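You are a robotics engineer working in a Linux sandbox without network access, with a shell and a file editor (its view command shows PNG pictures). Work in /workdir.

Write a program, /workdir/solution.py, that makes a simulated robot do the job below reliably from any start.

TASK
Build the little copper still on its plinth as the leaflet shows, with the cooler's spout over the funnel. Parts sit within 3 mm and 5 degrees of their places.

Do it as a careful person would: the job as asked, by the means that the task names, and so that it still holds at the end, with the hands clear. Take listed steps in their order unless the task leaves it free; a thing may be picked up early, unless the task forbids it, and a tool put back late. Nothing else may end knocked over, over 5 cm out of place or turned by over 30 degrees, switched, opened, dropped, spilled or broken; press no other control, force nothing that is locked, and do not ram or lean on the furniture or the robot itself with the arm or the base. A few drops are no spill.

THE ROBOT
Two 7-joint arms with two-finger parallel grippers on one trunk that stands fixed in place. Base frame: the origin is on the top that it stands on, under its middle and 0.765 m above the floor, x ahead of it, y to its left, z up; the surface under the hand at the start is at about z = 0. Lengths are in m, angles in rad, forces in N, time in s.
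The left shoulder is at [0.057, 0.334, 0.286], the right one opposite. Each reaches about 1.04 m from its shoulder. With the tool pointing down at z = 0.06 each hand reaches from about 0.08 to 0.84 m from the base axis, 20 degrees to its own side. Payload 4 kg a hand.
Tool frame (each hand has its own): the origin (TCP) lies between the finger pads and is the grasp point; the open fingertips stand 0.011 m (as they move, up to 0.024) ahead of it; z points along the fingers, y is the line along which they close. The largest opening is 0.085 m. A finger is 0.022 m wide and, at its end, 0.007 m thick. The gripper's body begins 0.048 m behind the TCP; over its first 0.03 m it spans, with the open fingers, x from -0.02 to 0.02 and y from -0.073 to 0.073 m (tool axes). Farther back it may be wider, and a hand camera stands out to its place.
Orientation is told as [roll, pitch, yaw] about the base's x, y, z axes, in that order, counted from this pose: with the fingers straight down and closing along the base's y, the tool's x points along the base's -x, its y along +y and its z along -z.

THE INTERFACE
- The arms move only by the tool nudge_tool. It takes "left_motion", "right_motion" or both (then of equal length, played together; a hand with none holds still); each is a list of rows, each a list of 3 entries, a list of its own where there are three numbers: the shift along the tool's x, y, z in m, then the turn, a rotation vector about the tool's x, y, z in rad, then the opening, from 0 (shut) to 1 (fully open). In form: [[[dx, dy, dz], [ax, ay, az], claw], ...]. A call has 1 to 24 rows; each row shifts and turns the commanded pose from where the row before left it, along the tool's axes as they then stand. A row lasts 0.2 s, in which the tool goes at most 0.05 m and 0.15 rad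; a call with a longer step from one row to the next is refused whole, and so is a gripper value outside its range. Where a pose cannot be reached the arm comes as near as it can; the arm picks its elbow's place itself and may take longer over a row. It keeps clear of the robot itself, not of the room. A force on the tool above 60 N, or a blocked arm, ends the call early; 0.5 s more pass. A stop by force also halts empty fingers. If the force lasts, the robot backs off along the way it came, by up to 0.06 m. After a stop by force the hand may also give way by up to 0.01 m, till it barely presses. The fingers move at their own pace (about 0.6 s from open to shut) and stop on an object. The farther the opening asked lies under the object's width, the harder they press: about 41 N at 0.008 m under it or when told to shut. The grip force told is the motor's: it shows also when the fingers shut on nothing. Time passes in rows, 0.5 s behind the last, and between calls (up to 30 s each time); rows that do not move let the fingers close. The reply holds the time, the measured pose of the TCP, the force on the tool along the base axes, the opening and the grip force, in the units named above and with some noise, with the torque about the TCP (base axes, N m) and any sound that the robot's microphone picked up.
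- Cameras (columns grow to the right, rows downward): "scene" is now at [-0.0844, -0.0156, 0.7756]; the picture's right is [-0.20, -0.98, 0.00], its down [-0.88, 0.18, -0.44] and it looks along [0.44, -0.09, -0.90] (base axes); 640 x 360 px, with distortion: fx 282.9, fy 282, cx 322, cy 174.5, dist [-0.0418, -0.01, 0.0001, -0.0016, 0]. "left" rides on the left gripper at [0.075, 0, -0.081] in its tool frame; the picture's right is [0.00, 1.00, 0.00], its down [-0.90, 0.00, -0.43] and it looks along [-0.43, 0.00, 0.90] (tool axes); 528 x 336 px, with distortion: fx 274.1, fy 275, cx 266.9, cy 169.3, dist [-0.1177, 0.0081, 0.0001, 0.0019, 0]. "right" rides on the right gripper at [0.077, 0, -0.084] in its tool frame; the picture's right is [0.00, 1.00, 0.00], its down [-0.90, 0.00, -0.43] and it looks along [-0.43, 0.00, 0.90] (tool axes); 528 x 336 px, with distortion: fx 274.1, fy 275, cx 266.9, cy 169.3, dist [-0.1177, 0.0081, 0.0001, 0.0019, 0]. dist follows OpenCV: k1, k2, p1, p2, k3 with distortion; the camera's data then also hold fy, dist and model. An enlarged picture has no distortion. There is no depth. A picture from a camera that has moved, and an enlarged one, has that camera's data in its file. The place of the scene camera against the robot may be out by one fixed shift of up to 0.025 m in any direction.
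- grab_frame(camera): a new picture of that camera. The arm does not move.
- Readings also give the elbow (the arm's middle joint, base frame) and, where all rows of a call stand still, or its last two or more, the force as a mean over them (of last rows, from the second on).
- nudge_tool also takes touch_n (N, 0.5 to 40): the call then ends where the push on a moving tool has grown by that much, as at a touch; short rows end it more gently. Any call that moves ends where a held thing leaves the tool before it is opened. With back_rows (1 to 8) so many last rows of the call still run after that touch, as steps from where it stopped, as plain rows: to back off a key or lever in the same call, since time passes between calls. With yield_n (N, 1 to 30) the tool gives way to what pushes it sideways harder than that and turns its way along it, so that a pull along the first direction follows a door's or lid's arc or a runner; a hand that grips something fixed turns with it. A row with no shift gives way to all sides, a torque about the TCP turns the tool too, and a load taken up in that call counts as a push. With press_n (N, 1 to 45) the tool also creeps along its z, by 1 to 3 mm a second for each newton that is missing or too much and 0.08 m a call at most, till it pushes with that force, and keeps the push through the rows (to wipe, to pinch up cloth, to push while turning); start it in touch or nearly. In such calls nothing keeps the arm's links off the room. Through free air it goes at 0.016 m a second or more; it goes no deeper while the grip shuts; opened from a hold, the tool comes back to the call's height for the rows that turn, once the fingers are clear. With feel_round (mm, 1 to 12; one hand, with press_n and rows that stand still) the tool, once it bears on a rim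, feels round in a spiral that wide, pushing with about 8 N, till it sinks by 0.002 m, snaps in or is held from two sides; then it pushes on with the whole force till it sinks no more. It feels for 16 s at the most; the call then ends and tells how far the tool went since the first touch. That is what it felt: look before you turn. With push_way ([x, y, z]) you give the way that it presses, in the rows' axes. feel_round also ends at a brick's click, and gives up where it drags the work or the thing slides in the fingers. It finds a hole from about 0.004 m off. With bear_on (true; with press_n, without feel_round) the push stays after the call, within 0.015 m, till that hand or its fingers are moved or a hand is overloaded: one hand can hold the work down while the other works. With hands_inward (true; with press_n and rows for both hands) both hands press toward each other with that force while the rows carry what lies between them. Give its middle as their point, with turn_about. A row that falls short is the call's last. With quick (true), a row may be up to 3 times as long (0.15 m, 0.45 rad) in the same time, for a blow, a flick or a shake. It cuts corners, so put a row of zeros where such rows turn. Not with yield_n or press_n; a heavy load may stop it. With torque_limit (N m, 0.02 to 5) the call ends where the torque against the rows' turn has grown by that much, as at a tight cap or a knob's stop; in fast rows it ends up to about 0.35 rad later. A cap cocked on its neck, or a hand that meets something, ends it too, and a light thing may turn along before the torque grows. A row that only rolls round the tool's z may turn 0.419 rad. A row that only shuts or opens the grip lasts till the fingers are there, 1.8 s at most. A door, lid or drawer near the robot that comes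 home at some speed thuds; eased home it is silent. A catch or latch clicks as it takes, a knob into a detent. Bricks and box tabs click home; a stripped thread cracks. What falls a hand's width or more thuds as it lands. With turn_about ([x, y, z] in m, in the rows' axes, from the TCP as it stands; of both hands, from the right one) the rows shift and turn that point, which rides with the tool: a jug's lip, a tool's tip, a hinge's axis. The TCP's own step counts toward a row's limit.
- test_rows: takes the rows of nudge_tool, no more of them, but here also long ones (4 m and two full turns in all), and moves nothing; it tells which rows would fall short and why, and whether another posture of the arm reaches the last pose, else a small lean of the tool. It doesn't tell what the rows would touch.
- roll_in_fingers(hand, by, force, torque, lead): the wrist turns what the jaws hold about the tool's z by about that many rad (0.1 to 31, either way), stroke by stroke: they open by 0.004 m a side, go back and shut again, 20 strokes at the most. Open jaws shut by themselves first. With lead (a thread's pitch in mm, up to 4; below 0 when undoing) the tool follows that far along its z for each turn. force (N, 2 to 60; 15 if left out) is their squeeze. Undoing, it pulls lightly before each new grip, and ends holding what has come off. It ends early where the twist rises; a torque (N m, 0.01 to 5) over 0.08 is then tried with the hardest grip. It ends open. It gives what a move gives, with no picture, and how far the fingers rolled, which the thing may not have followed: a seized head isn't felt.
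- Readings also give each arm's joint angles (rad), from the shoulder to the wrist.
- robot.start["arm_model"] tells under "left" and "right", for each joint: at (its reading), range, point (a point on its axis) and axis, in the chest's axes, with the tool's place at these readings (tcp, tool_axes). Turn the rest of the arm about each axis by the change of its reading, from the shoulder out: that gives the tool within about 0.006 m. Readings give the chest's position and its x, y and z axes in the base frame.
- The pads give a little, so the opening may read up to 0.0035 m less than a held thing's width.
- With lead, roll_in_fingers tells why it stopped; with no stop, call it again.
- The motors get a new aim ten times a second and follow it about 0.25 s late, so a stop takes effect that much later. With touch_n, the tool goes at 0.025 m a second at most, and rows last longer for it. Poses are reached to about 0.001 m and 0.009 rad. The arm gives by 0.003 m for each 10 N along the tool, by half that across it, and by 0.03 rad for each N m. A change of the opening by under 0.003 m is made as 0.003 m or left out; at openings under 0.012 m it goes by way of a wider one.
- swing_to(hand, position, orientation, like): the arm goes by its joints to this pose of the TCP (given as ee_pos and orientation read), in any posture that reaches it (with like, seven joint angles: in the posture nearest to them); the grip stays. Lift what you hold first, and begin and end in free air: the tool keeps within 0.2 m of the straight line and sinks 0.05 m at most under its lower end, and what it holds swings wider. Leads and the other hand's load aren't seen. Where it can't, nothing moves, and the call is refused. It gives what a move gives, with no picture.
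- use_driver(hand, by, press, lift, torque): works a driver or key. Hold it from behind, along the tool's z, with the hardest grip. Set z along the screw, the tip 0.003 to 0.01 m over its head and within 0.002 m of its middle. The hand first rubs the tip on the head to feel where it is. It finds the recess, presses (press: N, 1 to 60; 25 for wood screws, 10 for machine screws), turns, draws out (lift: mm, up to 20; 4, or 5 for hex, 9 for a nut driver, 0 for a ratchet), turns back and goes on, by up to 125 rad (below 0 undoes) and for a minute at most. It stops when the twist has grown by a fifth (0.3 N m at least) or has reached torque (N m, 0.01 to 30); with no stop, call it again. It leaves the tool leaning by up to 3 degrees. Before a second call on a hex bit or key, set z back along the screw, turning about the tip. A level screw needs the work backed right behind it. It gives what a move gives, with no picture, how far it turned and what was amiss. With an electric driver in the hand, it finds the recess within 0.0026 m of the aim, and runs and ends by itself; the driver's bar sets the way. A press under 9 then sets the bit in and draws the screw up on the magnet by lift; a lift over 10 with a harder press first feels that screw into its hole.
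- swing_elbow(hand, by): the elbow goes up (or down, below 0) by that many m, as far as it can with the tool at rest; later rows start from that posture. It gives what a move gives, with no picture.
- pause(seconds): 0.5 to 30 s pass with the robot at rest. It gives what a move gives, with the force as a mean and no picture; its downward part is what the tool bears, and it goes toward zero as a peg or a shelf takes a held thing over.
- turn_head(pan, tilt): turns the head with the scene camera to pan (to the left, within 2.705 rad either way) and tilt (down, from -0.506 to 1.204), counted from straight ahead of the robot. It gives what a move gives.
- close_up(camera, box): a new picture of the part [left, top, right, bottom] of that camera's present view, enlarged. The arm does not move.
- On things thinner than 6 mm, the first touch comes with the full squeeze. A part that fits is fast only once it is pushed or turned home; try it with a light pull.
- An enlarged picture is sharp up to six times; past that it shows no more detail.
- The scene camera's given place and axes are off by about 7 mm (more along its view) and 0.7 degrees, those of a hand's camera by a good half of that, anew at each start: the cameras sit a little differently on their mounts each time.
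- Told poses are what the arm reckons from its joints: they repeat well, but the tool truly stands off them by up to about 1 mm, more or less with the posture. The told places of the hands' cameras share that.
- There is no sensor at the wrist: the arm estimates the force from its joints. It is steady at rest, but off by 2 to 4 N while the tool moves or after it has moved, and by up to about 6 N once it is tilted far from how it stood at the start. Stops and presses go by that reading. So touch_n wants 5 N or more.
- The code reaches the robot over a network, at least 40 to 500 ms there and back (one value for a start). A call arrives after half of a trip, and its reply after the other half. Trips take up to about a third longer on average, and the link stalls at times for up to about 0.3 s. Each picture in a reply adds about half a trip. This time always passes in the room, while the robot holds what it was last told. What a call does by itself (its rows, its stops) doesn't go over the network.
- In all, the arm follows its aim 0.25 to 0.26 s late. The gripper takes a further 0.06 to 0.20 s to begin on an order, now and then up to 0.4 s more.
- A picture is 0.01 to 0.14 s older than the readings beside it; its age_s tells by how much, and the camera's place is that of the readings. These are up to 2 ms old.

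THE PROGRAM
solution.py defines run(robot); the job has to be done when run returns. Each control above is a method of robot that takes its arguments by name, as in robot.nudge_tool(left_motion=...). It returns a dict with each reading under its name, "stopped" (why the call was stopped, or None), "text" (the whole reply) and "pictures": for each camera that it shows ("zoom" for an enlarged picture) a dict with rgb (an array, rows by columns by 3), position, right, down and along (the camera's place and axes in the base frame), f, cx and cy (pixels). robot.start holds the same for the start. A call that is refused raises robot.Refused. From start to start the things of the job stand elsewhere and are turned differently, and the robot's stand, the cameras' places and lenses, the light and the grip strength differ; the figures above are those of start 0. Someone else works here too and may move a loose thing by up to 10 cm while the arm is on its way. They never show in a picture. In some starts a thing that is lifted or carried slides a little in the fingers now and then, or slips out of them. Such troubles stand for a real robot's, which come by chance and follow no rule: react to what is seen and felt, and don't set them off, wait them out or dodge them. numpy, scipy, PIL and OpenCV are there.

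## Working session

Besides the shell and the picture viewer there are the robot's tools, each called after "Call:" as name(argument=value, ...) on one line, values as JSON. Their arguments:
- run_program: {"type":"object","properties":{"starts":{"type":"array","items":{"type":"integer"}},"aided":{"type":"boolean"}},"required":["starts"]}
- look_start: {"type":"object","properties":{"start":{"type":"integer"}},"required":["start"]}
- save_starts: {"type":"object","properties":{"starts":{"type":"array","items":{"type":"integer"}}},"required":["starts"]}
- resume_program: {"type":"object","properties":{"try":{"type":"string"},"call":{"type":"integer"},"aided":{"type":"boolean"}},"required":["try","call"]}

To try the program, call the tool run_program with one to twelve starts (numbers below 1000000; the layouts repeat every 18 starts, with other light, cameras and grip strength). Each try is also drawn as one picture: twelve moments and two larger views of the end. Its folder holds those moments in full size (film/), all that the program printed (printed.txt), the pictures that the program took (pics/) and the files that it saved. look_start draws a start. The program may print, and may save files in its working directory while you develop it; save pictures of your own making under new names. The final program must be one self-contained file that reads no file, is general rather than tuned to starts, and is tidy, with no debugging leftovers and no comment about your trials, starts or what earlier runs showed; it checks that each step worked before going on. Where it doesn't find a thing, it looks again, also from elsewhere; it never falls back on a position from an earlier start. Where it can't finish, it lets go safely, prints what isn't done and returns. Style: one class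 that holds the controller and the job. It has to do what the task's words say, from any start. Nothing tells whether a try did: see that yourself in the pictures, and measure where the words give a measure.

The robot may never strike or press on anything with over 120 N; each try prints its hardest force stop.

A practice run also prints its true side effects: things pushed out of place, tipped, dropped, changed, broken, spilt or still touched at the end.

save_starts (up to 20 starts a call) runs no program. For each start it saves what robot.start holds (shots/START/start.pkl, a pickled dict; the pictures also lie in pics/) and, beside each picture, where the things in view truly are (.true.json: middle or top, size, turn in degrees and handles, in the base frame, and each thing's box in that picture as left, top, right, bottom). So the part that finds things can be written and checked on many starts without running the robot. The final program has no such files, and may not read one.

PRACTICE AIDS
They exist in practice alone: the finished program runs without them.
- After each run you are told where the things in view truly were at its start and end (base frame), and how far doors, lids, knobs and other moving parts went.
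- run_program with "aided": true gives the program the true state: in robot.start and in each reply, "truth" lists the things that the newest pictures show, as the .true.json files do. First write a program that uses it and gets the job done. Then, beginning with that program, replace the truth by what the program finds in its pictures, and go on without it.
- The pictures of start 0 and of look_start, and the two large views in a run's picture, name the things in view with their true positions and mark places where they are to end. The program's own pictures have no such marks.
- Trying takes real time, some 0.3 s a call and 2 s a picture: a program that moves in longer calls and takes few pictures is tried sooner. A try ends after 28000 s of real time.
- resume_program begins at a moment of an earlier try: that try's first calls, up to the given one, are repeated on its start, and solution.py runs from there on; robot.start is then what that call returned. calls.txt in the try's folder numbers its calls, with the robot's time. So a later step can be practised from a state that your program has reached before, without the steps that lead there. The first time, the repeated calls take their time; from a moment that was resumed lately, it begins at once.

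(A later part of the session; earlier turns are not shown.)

Call:
run_program(starts=[0,10], aided=true)

```text
start 0: the program crashed; ended at 15 s after 6 calls; force stops 0; side effects: none; picture: runs/010_start0/film.png
truly, at the start (base frame, m): copper still plinth middle [0.284, 0.018, 0.015], turned -90.0 degrees; spirit lamp middle [0.205, 0.21, 0.019], turned -91.0 degrees; wick holder middle [0.178, 0.275, 0.023], turned -150.0 degrees; still stove middle [0.197, 0.354, 0.035], turned -48.0 degrees; still boiler middle [0.428, 0.383, 0.046], turned -51.0 degrees; still seal ring middle [0.298, 0.357, 0.013], turned -91.0 degrees; still column middle [0.296, 0.223, 0.031], turned 93.0 degrees; lavender basket middle [0.369, 0.21, 0.034], turned 48.0 degrees; still head middle [0.353, -0.252, 0.038], turned -97.0 degrees; lavender water flask middle [0.167, -0.247, 0.033], turned 78.0 degrees; tiny enamel funnel middle [0.306, -0.161, 0.015], turned 137.0 degrees; cooler pedestal middle [0.194, -0.347, 0.048], turned -91.0 degrees; little cooler tub middle [0.314, -0.354, 0.042], turned -76.0 degrees; cooling coil middle [0.254, -0.258, 0.045], turned 172.0 degrees; swan neck pipe middle [0.414, -0.279, 0.051], turned -91.0 degrees; still thermometer middle [0.46, 0.282, 0.012], turned -93.0 degrees
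truly, at the end (base frame, m): copper still plinth middle [0.284, 0.018, 0.015], turned -90.0 degrees; spirit lamp middle [0.205, 0.21, 0.019], turned -91.0 degrees; wick holder middle [0.178, 0.275, 0.023], turned -150.0 degrees; still stove middle [0.197, 0.354, 0.035], turned -48.0 degrees; still boiler middle [0.428, 0.383, 0.046], turned -51.0 degrees; still seal ring middle [0.298, 0.357, 0.013], turned -91.0 degrees; still column middle [0.296, 0.223, 0.031], turned 93.0 degrees; lavender basket middle [0.369, 0.21, 0.034], turned 48.0 degrees; still head middle [0.353, -0.252, 0.038], turned -97.0 degrees; lavender water flask middle [0.167, -0.247, 0.033], turned 78.0 degrees; tiny enamel funnel middle [0.306, -0.161, 0.015], turned 137.0 degrees; cooler pedestal middle [0.194, -0.347, 0.048], turned -91.0 degrees; little cooler tub middle [0.314, -0.354, 0.042], turned -76.0 degrees; cooling coil middle [0.254, -0.258, 0.045], turned 172.0 degrees; swan neck pipe middle [0.414, -0.279, 0.051], turned -91.0 degrees; still thermometer middle [0.46, 0.282, 0.012], turned -93.0 degrees
Traceback (most recent call last):
  File "solution.py", line 1589, in run
    try: b.build()
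         ~~~~~~~^^
  File "solution.py", line 1515, in build
    self.survey()
    ~~~~~~~~~~~^^
  File "solution.py", line 1306, in survey
    views = self.tour("left") + self.tour("right")
            ~~~~~~~~~^^^^^^^^
  File "solution.py", line 1298, in tour
    return [self.look_from(hand, (x, SIDE[hand] * y, 0.02), *stop) for x, y, *stop in TOUR]
            ~~~~~~~~~~~~~~^^^^^^^^^^^^^^^^^^^^^^^^^^^^^^^^^^^^^^^^
  File "solution.py", line 1273, in look_from
    return self.look(hand)
           ~~~~~~~~~^^^^^^
  File "solution.py", line 1550, in g
    r=f(self,*a,**k); after(self,r,ctx,*a,**k); return r
  File "solution.py", line 1260, in look
    width = round(max(self.reading[hand + "_width"], 0), 3)
                      ~~~~~~~~~~~~^^^^^^^^^^^^^^^^^
KeyError: 'left_width'

During handling of the above exception, another exception occurred:

Traceback (most recent call last):
  File "solution.py", line 1590, in run
    except Exception: note(traceback.format_exc()); _print(traceback.format_exc()[-700:])
                      ~~~~^^^^^^^^^^^^^^^^^^^^^^^^
  File "solution.py", line 1543, in note
    LOG.append('%6.1f '%B[0].reading['time']+' '.join(str(x) for x in a))
                        ~~~~~~~~~~~~^^^^^^^^
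KeyError: 'time'

start 10: the program crashed; ended at 14 s after 6 calls; force stops 0; side effects: none; picture: runs/010_start10/film.png
truly, at the start (base frame, m): copper still plinth middle [0.278, 0.018, 0.015], turned -96.0 degrees; spirit lamp middle [0.237, 0.208, 0.019], turned 7.0 degrees; wick holder middle [0.201, 0.281, 0.023], turned -91.0 degrees; still stove middle [0.208, 0.359, 0.035], turned -91.0 degrees; still boiler middle [0.448, 0.33, 0.046], turned 37.0 degrees; still seal ring middle [0.297, 0.357, 0.013], turned -91.0 degrees; still column middle [0.318, 0.211, 0.031], turned -4.0 degrees; lavender basket middle [0.395, 0.215, 0.034], turned -91.0 degrees; still head middle [0.273, -0.191, 0.038], turned -111.0 degrees; lavender water flask middle [0.163, -0.299, 0.033], turned 121.0 degrees; tiny enamel funnel middle [0.344, -0.215, 0.023], turned -9.0 degrees; cooler pedestal middle [0.188, -0.376, 0.048], turned -71.0 degrees; little cooler tub middle [0.314, -0.353, 0.042], turned -76.0 degrees; cooling coil middle [0.271, -0.272, 0.045], turned -91.0 degrees; swan neck pipe middle [0.414, -0.279, 0.051], turned -91.0 degrees; still thermometer middle [0.245, 0.261, 0.02], turned -147.0 degrees
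truly, at the end (base frame, m): copper still plinth middle [0.278, 0.018, 0.015], turned -96.0 degrees; spirit lamp middle [0.237, 0.208, 0.019], turned 7.0 degrees; wick holder middle [0.201, 0.281, 0.023], turned -91.0 degrees; still stove middle [0.208, 0.359, 0.035], turned -91.0 degrees; still boiler middle [0.448, 0.33, 0.046], turned 37.0 degrees; still seal ring middle [0.297, 0.357, 0.013], turned -91.0 degrees; still column middle [0.318, 0.211, 0.031], turned -4.0 degrees; lavender basket middle [0.395, 0.215, 0.034], turned -91.0 degrees; still head middle [0.273, -0.191, 0.038], turned -111.0 degrees; lavender water flask middle [0.163, -0.299, 0.033], turned 121.0 degrees; tiny enamel funnel middle [0.344, -0.215, 0.023], turned -9.0 degrees; cooler pedestal middle [0.188, -0.376, 0.048], turned -71.0 degrees; little cooler tub middle [0.314, -0.353, 0.042], turned -76.0 degrees; cooling coil middle [0.271, -0.272, 0.045], turned -91.0 degrees; swan neck pipe middle [0.414, -0.279, 0.051], turned -91.0 degrees; still thermometer middle [0.245, 0.261, 0.02], turned -147.0 degrees
Traceback (most recent call last):
  File "solution.py", line 1589, in run
    try: b.build()
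         ~~~~~~~^^
  File "solution.py", line 1515, in build
    self.survey()
    ~~~~~~~~~~~^^
  File "solution.py", line 1306, in survey
    views = self.tour("left") + self.tour("right")
            ~~~~~~~~~^^^^^^^^
  File "solution.py", line 1298, in tour
    return [self.look_from(hand, (x, SIDE[hand] * y, 0.02), *stop) for x, y, *stop in TOUR]
            ~~~~~~~~~~~~~~^^^^^^^^^^^^^^^^^^^^^^^^^^^^^^^^^^^^^^^^
  File "solution.py", line 1273, in look_from
    return self.look(hand)
           ~~~~~~~~~^^^^^^
  File "solution.py", line 1550, in g
    r=f(self,*a,**k); after(self,r,ctx,*a,**k); return r
  File "solution.py", line 1260, in look
    width = round(max(self.reading[hand + "_width"], 0), 3)
                      ~~~~~~~~~~~~^^^^^^^^^^^^^^^^^
KeyError: 'left_width'

During handling of the above exception, another exception occurred:

Traceback (most recent call last):
  File "solution.py", line 1590, in run
    except Exception: note(traceback.format_exc()); _print(traceback.format_exc()[-700:])
                      ~~~~^^^^^^^^^^^^^^^^^^^^^^^^
  File "solution.py", line 1543, in note
    LOG.append('%6.1f '%B[0].reading['time']+' '.join(str(x) for x in a))
                        ~~~~~~~~~~~~^^^^^^^^
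KeyError: 'time'
```

```bash
cd /workdir && wc -l dev/p[0-9]_*.py dev/tail.py && cat dev/p7_job.py
```

```text
   87 dev/p0_head.py
  171 dev/p1_bodies.py
  228 dev/p2_fit.py
  113 dev/p3_kit.py
  201 dev/p4_search.py
  112 dev/p5_arm.py
  255 dev/p6_plan.py
  367 dev/p7_job.py
   58 dev/tail.py
 1592 total


# ------------------------------------------------------------------ the job

# Looks of the left hand, mirrored for the right: the spot (x, y), the tool's yaw and pitch (degrees), the distance.
TOUR = [(0.22, 0.36, 165, 0, 0.37), (0.29, 0.33, 90, 0, 0.37), (0.42, 0.36, 25, 0, 0.37), (0.26, 0.31, 20, 8, 0.37),
        (0.34, 0.06, -15, 0, 0.35), (0.40, 0.24, 180, 0, 0.37), (0.28, 0.17, 230, 10, 0.35)]
PLINTH_LOOKS = [(175, 0, 0.24), (85, -12, 0.27), (30, 18, 0.24)]
FAR_SPOTS = [(0.12, 0.45), (0.08, 0.17), (0.25, 0.0), (0.43, 0.1), (0.56, 0.38)]
SURVEY_BOX = [89, 5, 439, 228]
MOUTH = 0.032 * np.array([[1, 0, 0], [-1, 0, 0], [0, 1, 0], [0, -1, 0]])
SQUEEZE, TOUCH, HOVER = 8 * MM, 8.0, 0.022
SEEN = 0.3
MAX_STEPS, MAX_TROUBLES = 60, 6


class StillBuilder:
    """Drives the robot, keeps track of where things are, and builds the still.
    A step that goes wrong raises RuntimeError; a fresh look and another try follow."""

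    def __init__(self, robot):
        self.robot, self.reading, self.lens = robot, robot.start, robot.start["pictures"]
        self.aim = {hand: self.tool(hand) for hand in HANDS}
        self.opening = dict.fromkeys(HANDS, MAX_OPENING)
        self.told_mount = {hand: np.linalg.inv(self.aim[hand]) @ camera_pose(self.lens[hand]) for hand in HANDS}
        self.mount = dict(self.told_mount)
        self.poses, self.built, self.held = {}, [], None
        self.shunned = {name: [] for name in SEATS}

    # Moving

    def tool(self, hand):
        return tool_pose(self.reading[hand + "_ee_pos"], *self.reading[hand + "_orientation"])

    def holds(self, hand):
        return self.held is not None and self.held.hand == hand

    def move(self, hand, path, opening=None, **options):
        """Leads the tool through a path of poses; tells whether it got to the end."""
        self.opening[hand] = opening or self.opening[hand]
        for first in range(0, len(path), CALL_ROWS):
            leg = path[first:first + CALL_ROWS]
            rows = rows_along(self.aim[hand], leg, self.opening[hand] / MAX_OPENING)
            self.reading = self.robot.nudge_tool(**{hand + "_motion": rows}, **options)
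            tool = self.tool(hand)
            arrived = (not self.reading["stopped"] and np.linalg.norm(tool[:3, 3] - leg[-1][:3, 3]) < 6 * MM
                       and np.linalg.norm(turn_between(tool, leg[-1])) < 0.04)
            self.aim[hand] = leg[-1] if arrived else tool
            if self.holds(hand) and self.reading[hand + "_width"] < self.held.width - 5 * MM:
                name, self.held = self.held.name, None
                raise RuntimeError(f"the {name} slipped out of the fingers")
            if not arrived:
                return False
        return True

    def go(self, hand, pose, opening=None, step=ROW_SHIFT, **options):
        return self.move(hand, straight(self.aim[hand], pose, step), opening, **options)

    def travel(self, hand, end, opening=None):
        """Takes the tool to a pose along a free route, with the other hand out of the way."""
        other = HANDS[hand == "left"]
        if end is not PARKED[hand]:
            self.park(other)
        opening = self.opening[hand] if self.holds(hand) else opening or self.opening[hand]
        load = to_world(self.held.pose, SHAPES[self.held.name].skin) if self.holds(hand) else np.zeros((0, 3))
        widths = {self.held.width} if self.holds(hand) else {opening, self.opening[hand]}
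        obstacles = obstacles_among(self.poses) + [(IDLE_HAND, self.aim[other])]
        path = plan_route(hand, self.aim[hand], end, max(widths), load, obstacles)
        if path is None:
            raise RuntimeError(f"the {hand} hand finds no free way")
        if not self.move(hand, path, opening):
            raise RuntimeError(f"the {hand} arm fell short: {self.reading['stopped']}")

    def park(self, hand):
        if np.linalg.norm(self.aim[hand][:3, 3] - PARKED[hand][:3, 3]) > 0.02:
            self.travel(hand, PARKED[hand])

    def unwind(self, hand):
        """Lifts the hand clear of everything and swings the arm to its parked posture."""
        self.go(hand, shifted(self.aim[hand], UP * max(HOME[2, 3] - self.aim[hand][2, 3], 0)))
        self.reading = self.robot.swing_to(hand=hand, position=PARKED[hand][:3, 3].tolist(), like=HOME_JOINTS,
                                           orientation=[0.0, 0.0, SIDE[hand] * HOME_YAW])
        self.aim[hand] = self.tool(hand)

    # Seeing

    def look(self, hand, points=None):
        """A view of these points, or else of all that lies clear above the fingers."""
        box = SURVEY_BOX if points is None else zoom_box(self.lens[hand], self.tool(hand) @ self.mount[hand], points)
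        self.reading = self.robot.close_up(camera=hand, box=box)
        picture = self.reading["pictures"]["zoom"]
        tool = camera_pose(picture) @ np.linalg.inv(self.told_mount[hand])
        width = round(max(self.reading[hand + "_width"], 0), 3)
        fingers = [(finger, tool, -1.0 * MM) for finger in hand_shape(width).fingers]
        load = [(SHAPES[self.held.name], tool @ self.held.pose, -2 * MM)] if self.holds(hand) else []
        return view_of(picture, tool @ self.mount[hand], hand=hand, tool=tool, fingers=fingers, blockers=fingers + load)

    def look_from(self, hand, target, yaw, pitch, distance):
        """A wide view from a set stop, or from farther back if the still is in the way."""
        fingers = hand_shape(MAX_OPENING)
        for more in (0, 0.04, 0.08, 0.12):
            pose = aimed(self.mount[hand], target, SIDE[hand] * yaw, pitch, distance + more)
            if np.isfinite(crowding(pose[None], fingers.skin, 0.02, obstacles_among(self.poses)[len(PILLARS):])):
                break
        self.travel(hand, pose, MAX_OPENING)
        return self.look(hand)

    def look_at(self, target, direction, distance, points=None):
        """A view of a target from about this direction, by the free hand that suits best."""
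        plans = {hand: plan_look(hand, self.mount[hand], target, direction, distance, obstacles_among(self.poses))
                 for hand in HANDS if not self.holds(hand)}
        hand = min(plans, key=lambda hand: plans[hand][0] + 2 * np.linalg.norm(self.aim[hand][:2, 3] - target[:2]))
        self.travel(hand, plans[hand][1], MAX_OPENING)
        return self.look(hand, points)

    def outline(self, name):
        return to_world(self.poses[name], SHAPES[name].skin)

    def others(self, name):
        return obstacles_among(self.poses, name)[len(PILLARS):]

    def fit_standing(self, views, name, pose, shift):
        """Fits the plinth or a seated part, whose height is known."""
        turn = [0.002, 0.002, 0.005] if name == "plinth" else [0.01, 0.01, 0.03]
        return fit_pose(views, SHAPES[name], pose, [shift, shift, 0.05 * MM], turn, self.others(name))

    def fit_loose(self, views, name):
        return fit_resting(views, SHAPES[name], self.poses[name], 2 * MM, 0.06, self.others(name))

    def tour(self, hand):
        return [self.look_from(hand, (x, SIDE[hand] * y, 0.02), *stop) for x, y, *stop in TOUR]

    def find_plinth(self, views):
        guess = search(views, OUTLINED_PLINTH, turned(range(0, 360, 4)), 0, *PLINTH_REGION, slack=4)[0]
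        return guess.pose

    def survey(self):
        """Finds the plinth, sets the hand cameras right on it, and finds all else."""
        views = self.tour("left") + self.tour("right")
        plinth = self.find_plinth(views)
        near = [self.look_from(hand, plinth[:3, 3] + UP * 0.02, *stop) for hand in HANDS[::-1] for stop in PLINTH_LOOKS]
        corrections, plinth, trust = calibrate(views + near, SHAPES["plinth"], plinth)
        if trust < 5:
            raise RuntimeError("the plinth is not seen clearly")
        self.mount = {hand: self.mount[hand] @ corrections[hand] for hand in HANDS}
        self.poses["plinth"] = plinth
        for name, region in FURNITURE.items():
            guesses = search(views, SHAPES[name], turned(np.arange(-21, 22, 1.5)), SHAPES[name].low[2], *np.array(region))
            fits = [fit_pose(views, SHAPES[name], g.pose, [5 * MM, 5 * MM, 0.05 * MM], [0.001, 0.001, 0.02]) for g in guesses[:3]]
            self.poses[name] = max(fits, key=lambda fit: fit.support).pose
        self.find_missing(views)

    def missing(self):
        return [name for name in SEATS if name not in self.poses and not (self.held and self.held.name == name)]

    def find_missing(self, views):
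        """Finds the parts whose place is unknown, looking farther afield if need be."""
        self.poses.update(identify(views, self.missing(), self.poses, TABLE))
        for side in (1, -1):
            if self.missing():
                views += [self.look_at(np.array([x, side * y, 0.02]), np.array([lean, -0.2 * side, 1]), 0.3)
                          for x, y in FAR_SPOTS for lean in (-0.2, 0.4)]
                self.poses.update(identify(views, self.missing(), self.poses, WHOLE_TABLE))

    def take_stock(self):
        """Looks over the table anew and follows up whatever has left its place."""
        views = [view for hand in HANDS if not self.holds(hand) for view in self.tour(hand)]
        before = self.poses["plinth"]
        fit = self.fit_standing(views, "plinth", before, 2 * MM)
        if fit.support < SEEN + 0.1:
            fit = fit_pose(views, SHAPES["plinth"], self.find_plinth(views), [5 * MM, 5 * MM, 0.05 * MM], [0.001, 0.001, 0.05], rounds=3)
        if fit.support > SEEN + 0.1:
            for name in ["plinth", *self.built]:
                self.poses[name] = fit.pose @ np.linalg.inv(before) @ self.poses[name]
        for name in [name for name in SEATS if name in self.poses and name not in self.built]:
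            fit = self.fit_loose(views, name)
            if fit.support > SEEN:
                self.poses[name] = fit.pose
            elif fit.count > 100:
                del self.poses[name]
        self.find_missing(views)

    def find_yaw(self, name):
        """Looks at the spout of the tub or the link of the coil, from more sides until it is plain."""
        shape, views = SHAPES[name], []
        for side in (0, 180, 90, 270):
            pose = self.poses[name]
            outward = (pose @ spun(side * DEG))[:3, :2] @ unit(shape.telltale.centre[:2])
            views.append(self.look_at(to_world(pose, shape.centre), UP + 0.35 * outward, 0.2, self.outline(name)))
            fit = fit_pose(views, shape, pose, 2 * MM, 0.03, self.others(name))
            if fit.support < SEEN:
                raise RuntimeError(f"the {name} is not where it was")
            pose, margin = best_yaw(views, shape, fit.pose, self.others(name))
            if margin > 10:
                self.poses[name] = fit_pose(views, shape, pose, 1 * MM, 0.03, self.others(name)).pose
                return

    # Handling

    def sight(self, plan):
        """Brings the hand before a part and fits the part anew; tells whether the plan still holds."""
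        name, hand = plan.name, plan.hand
        before, shape = self.poses[name], SHAPES[name]
        self.travel(hand, before @ plan.grip @ DRAWN_BACK, plan.opening)
        fit = self.fit_loose([self.look(hand, self.outline(name))], name)
        if fit.support < SEEN:
            raise RuntimeError(f"the {name} is not where it was")
        self.poses[name] = fit.pose
        return (np.linalg.norm(to_world(fit.pose, shape.centre) - to_world(before, shape.centre)) < 4 * MM
                and np.linalg.norm(turn_between(before, fit.pose)) < 6 * DEG)

    def pick_up(self, plan):
        """Grips a part that the hand stands before, and lifts it."""
        name, hand = plan.name, plan.hand
        pick = self.poses[name] @ plan.grip
        self.shunned[name].append(pick)
        self.go(hand, pick @ pose_of(UP * (0.01 - STAND_OFF)))
        self.go(hand, pick @ pose_of(UP * -0.012), touch_n=TOUCH) and self.go(hand, pick, step=3 * MM, touch_n=TOUCH)
        if np.linalg.norm(self.tool(hand)[:3, 3] - pick[:3, 3]) > 2.5 * MM:
            self.go(hand, pick @ DRAWN_BACK)
            raise RuntimeError(f"the fingers met something on their way to the {name}")
        self.move(hand, [pick, pick], plan.width - SQUEEZE)
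        if abs(self.reading[hand + "_width"] - plan.width + 1 * MM) > 3.5 * MM:
            self.move(hand, [pick], plan.opening)
            self.go(hand, pick @ DRAWN_BACK)
            raise RuntimeError(f"the fingers did not close on the {name} as they should")
        in_hand = np.linalg.inv(self.tool(hand)) @ self.poses.pop(name)
        in_hand[1, 3] = np.linalg.inv(plan.grip)[1, 3]
        self.held = Record(name=name, hand=hand, width=plan.width, pose=in_hand, goal=plan.goal)
        self.shunned[name].pop()
        self.go(hand, shifted(pick, plan.way * 0.016), step=5 * MM)
        if not self.go(hand, shifted(pick, plan.way * max(0.06, SEATS[name][0] * MM + 0.02)), step=0.015):
            raise RuntimeError(f"the {name} does not come free")

    def refit_held(self, view):
        fit = fit_held(view, SHAPES[self.held.name], self.held.pose)
        if fit.support > SEEN:
            self.held.pose = fit.pose

    def place_for(self, goal):
        """The tool pose that brings the held part to a goal; a round part keeps its spin."""
        if SHAPES[self.held.name].round:
            goal = goal @ spun(turn_between(goal, self.aim[self.held.hand] @ self.held.pose) @ goal[:3, 2])
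        return goal @ np.linalg.inv(self.held.pose)

    def line_up(self, name, hand, height):
        """Fits the held part and the things that take it, and gives the tool pose that seats it."""
        hosts = [host for host, _, _ in SEATS[name][1:]]
        place = self.place_for(seat_of(name, self.poses))
        mouths = np.vstack([to_world(self.poses[host], np.multiply(point, MM)) + MOUTH for host, point, _ in SEATS[name][1:]])
        toward = unit((place @ self.mount[hand] - place)[:3, 3] * [1, 1, 0])
        views = []
        for aside in (0.04, 0):
            hover = shifted(place, UP * height - toward * aside)
            if aside and not self.is_free(hand, hover):
                continue
            self.go(hand, hover, step=0.02)
            views.append(self.look(hand, np.vstack([mouths, to_world(hover @ self.held.pose, SHAPES[name].skin)])))
        self.refit_held(views[-1])
        for host in hosts:
            fit = self.fit_standing(views, host, self.poses[host], 1.5 * MM)
            if fit.support > SEEN:
                self.poses[host] = fit.pose
            elif fit.count > 60:
                raise RuntimeError(f"the {host} is not where it was")
        return self.place_for(seat_of(name, self.poses))

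    def is_free(self, hand, pose):
        fingers = hand_shape(self.held.width)
        skin = np.vstack([fingers.skin, to_world(self.held.pose, SHAPES[self.held.name].skin)])
        poses = straight(self.aim[hand], pose, 0.01)
        return joint_room(hand, poses).min() > 0 and np.isfinite(crowding(poses, skin, 6 * MM, obstacles_among(self.poses))).all()

    def lower(self, hand, place, rise):
        """Lowers the held part until it is borne; gives how far it stands above the place."""
        self.go(hand, shifted(place, UP * (rise + 0.012)), step=0.01)
        for height, step in ((rise + 3 * MM, 5 * MM), (max(rise - 6 * MM, 4 * MM), 2 * MM), (4 * MM, 4 * MM), (-6 * MM, 1.5 * MM)):
            if not self.go(hand, shifted(place, UP * height), step=step, touch_n=TOUCH):
                break
        return self.tool(hand)[2, 3] - place[2, 3]

    def let_go(self):
        hand, name = self.held.hand, self.held.name
        self.poses[name] = self.tool(hand) @ self.held.pose
        width, self.held = self.held.width, None
        self.move(hand, [self.aim[hand]] * 2, width + RELEASE_SPARE)
        back = self.aim[hand] @ DRAWN_BACK
        self.go(hand, self.aim[hand] @ pose_of(UP * -0.02), step=7 * MM)
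        self.go(hand, back, step=0.02)

    def seat(self, place):
        """Carries the held part to its seat, sets it in and checks that it sits."""
        name, hand = self.held.name, self.held.hand
        rise = SEATS[name][0] * MM
        self.travel(hand, shifted(place, UP * (rise + HOVER)))
        for _ in range(3):
            place = self.line_up(name, hand, rise + HOVER)
            if self.lower(hand, place, rise) < 2.5 * MM:
                break
            self.go(hand, shifted(self.aim[hand], UP * (place[2, 3] + rise + HOVER - self.aim[hand][2, 3])), step=8 * MM)
        else:
            raise RuntimeError(f"the {name} does not go in")
        self.let_go()
        seat = seat_of(name, self.poses)
        self.poses[name][2, 3] = seat[2, 3]
        fit = self.fit_standing([self.look(hand, self.outline(name))], name, self.poses[name], 1.5 * MM)
        if fit.support < SEEN:
            raise RuntimeError(f"the {name} is not seen in its seat")
        self.poses[name] = fit.pose
        if SHAPES[name].telltale:
            self.find_yaw(name)
        if is_seated(name, self.poses):
            self.poses[name] = pose_of([*self.poses[name][:2, 3], seat[2, 3]], UP * heading(self.poses[name]))
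            self.built.append(name)

    def put_aside(self, place):
        """Sets the held part down on a free spot."""
        hand = self.held.hand
        self.travel(hand, shifted(place, UP * 0.035))
        self.refit_held(self.look(hand, to_world(self.aim[hand] @ self.held.pose, SHAPES[self.held.name].skin)))
        self.lower(hand, self.place_for(self.held.goal), 0)
        self.let_go()

    # The job

    def advance(self, name):
        """Makes one carry toward seating a part."""
        if name not in self.poses:
            raise RuntimeError(f"the {name} is not found")
        if SHAPES[name].telltale:
            self.find_yaw(name)
        for _ in range(3):
            loose = [other for other in SEATS if other in self.poses and other not in self.built]
            plan = plan_step(name, self.poses, loose, self.shunned[name])
            if plan is None:
                raise RuntimeError(f"no grip can take the {name}")
            if self.sight(plan):
                break
        self.pick_up(plan)
        if np.allclose(plan.goal, seat_of(name, self.poses)):
            self.seat(plan.place)
        else:
            self.put_aside(plan.place)

    def build(self):
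        for hand in HANDS:
            self.unwind(hand)
        self.survey()
        troubles = Counter()
        for _ in range(MAX_STEPS):
            name = next((name for name in SEATS if name not in self.built), None)
            if name is None:
                break
            try:
                self.advance(name)
            except RuntimeError as trouble:
                print(trouble)
                troubles[name] += 1
                if troubles[name] > 1 or self.held:
                    return
                self.take_stock()
        for hand in HANDS:
            self.park(hand)


def run(robot):
    StillBuilder(robot).build()
```

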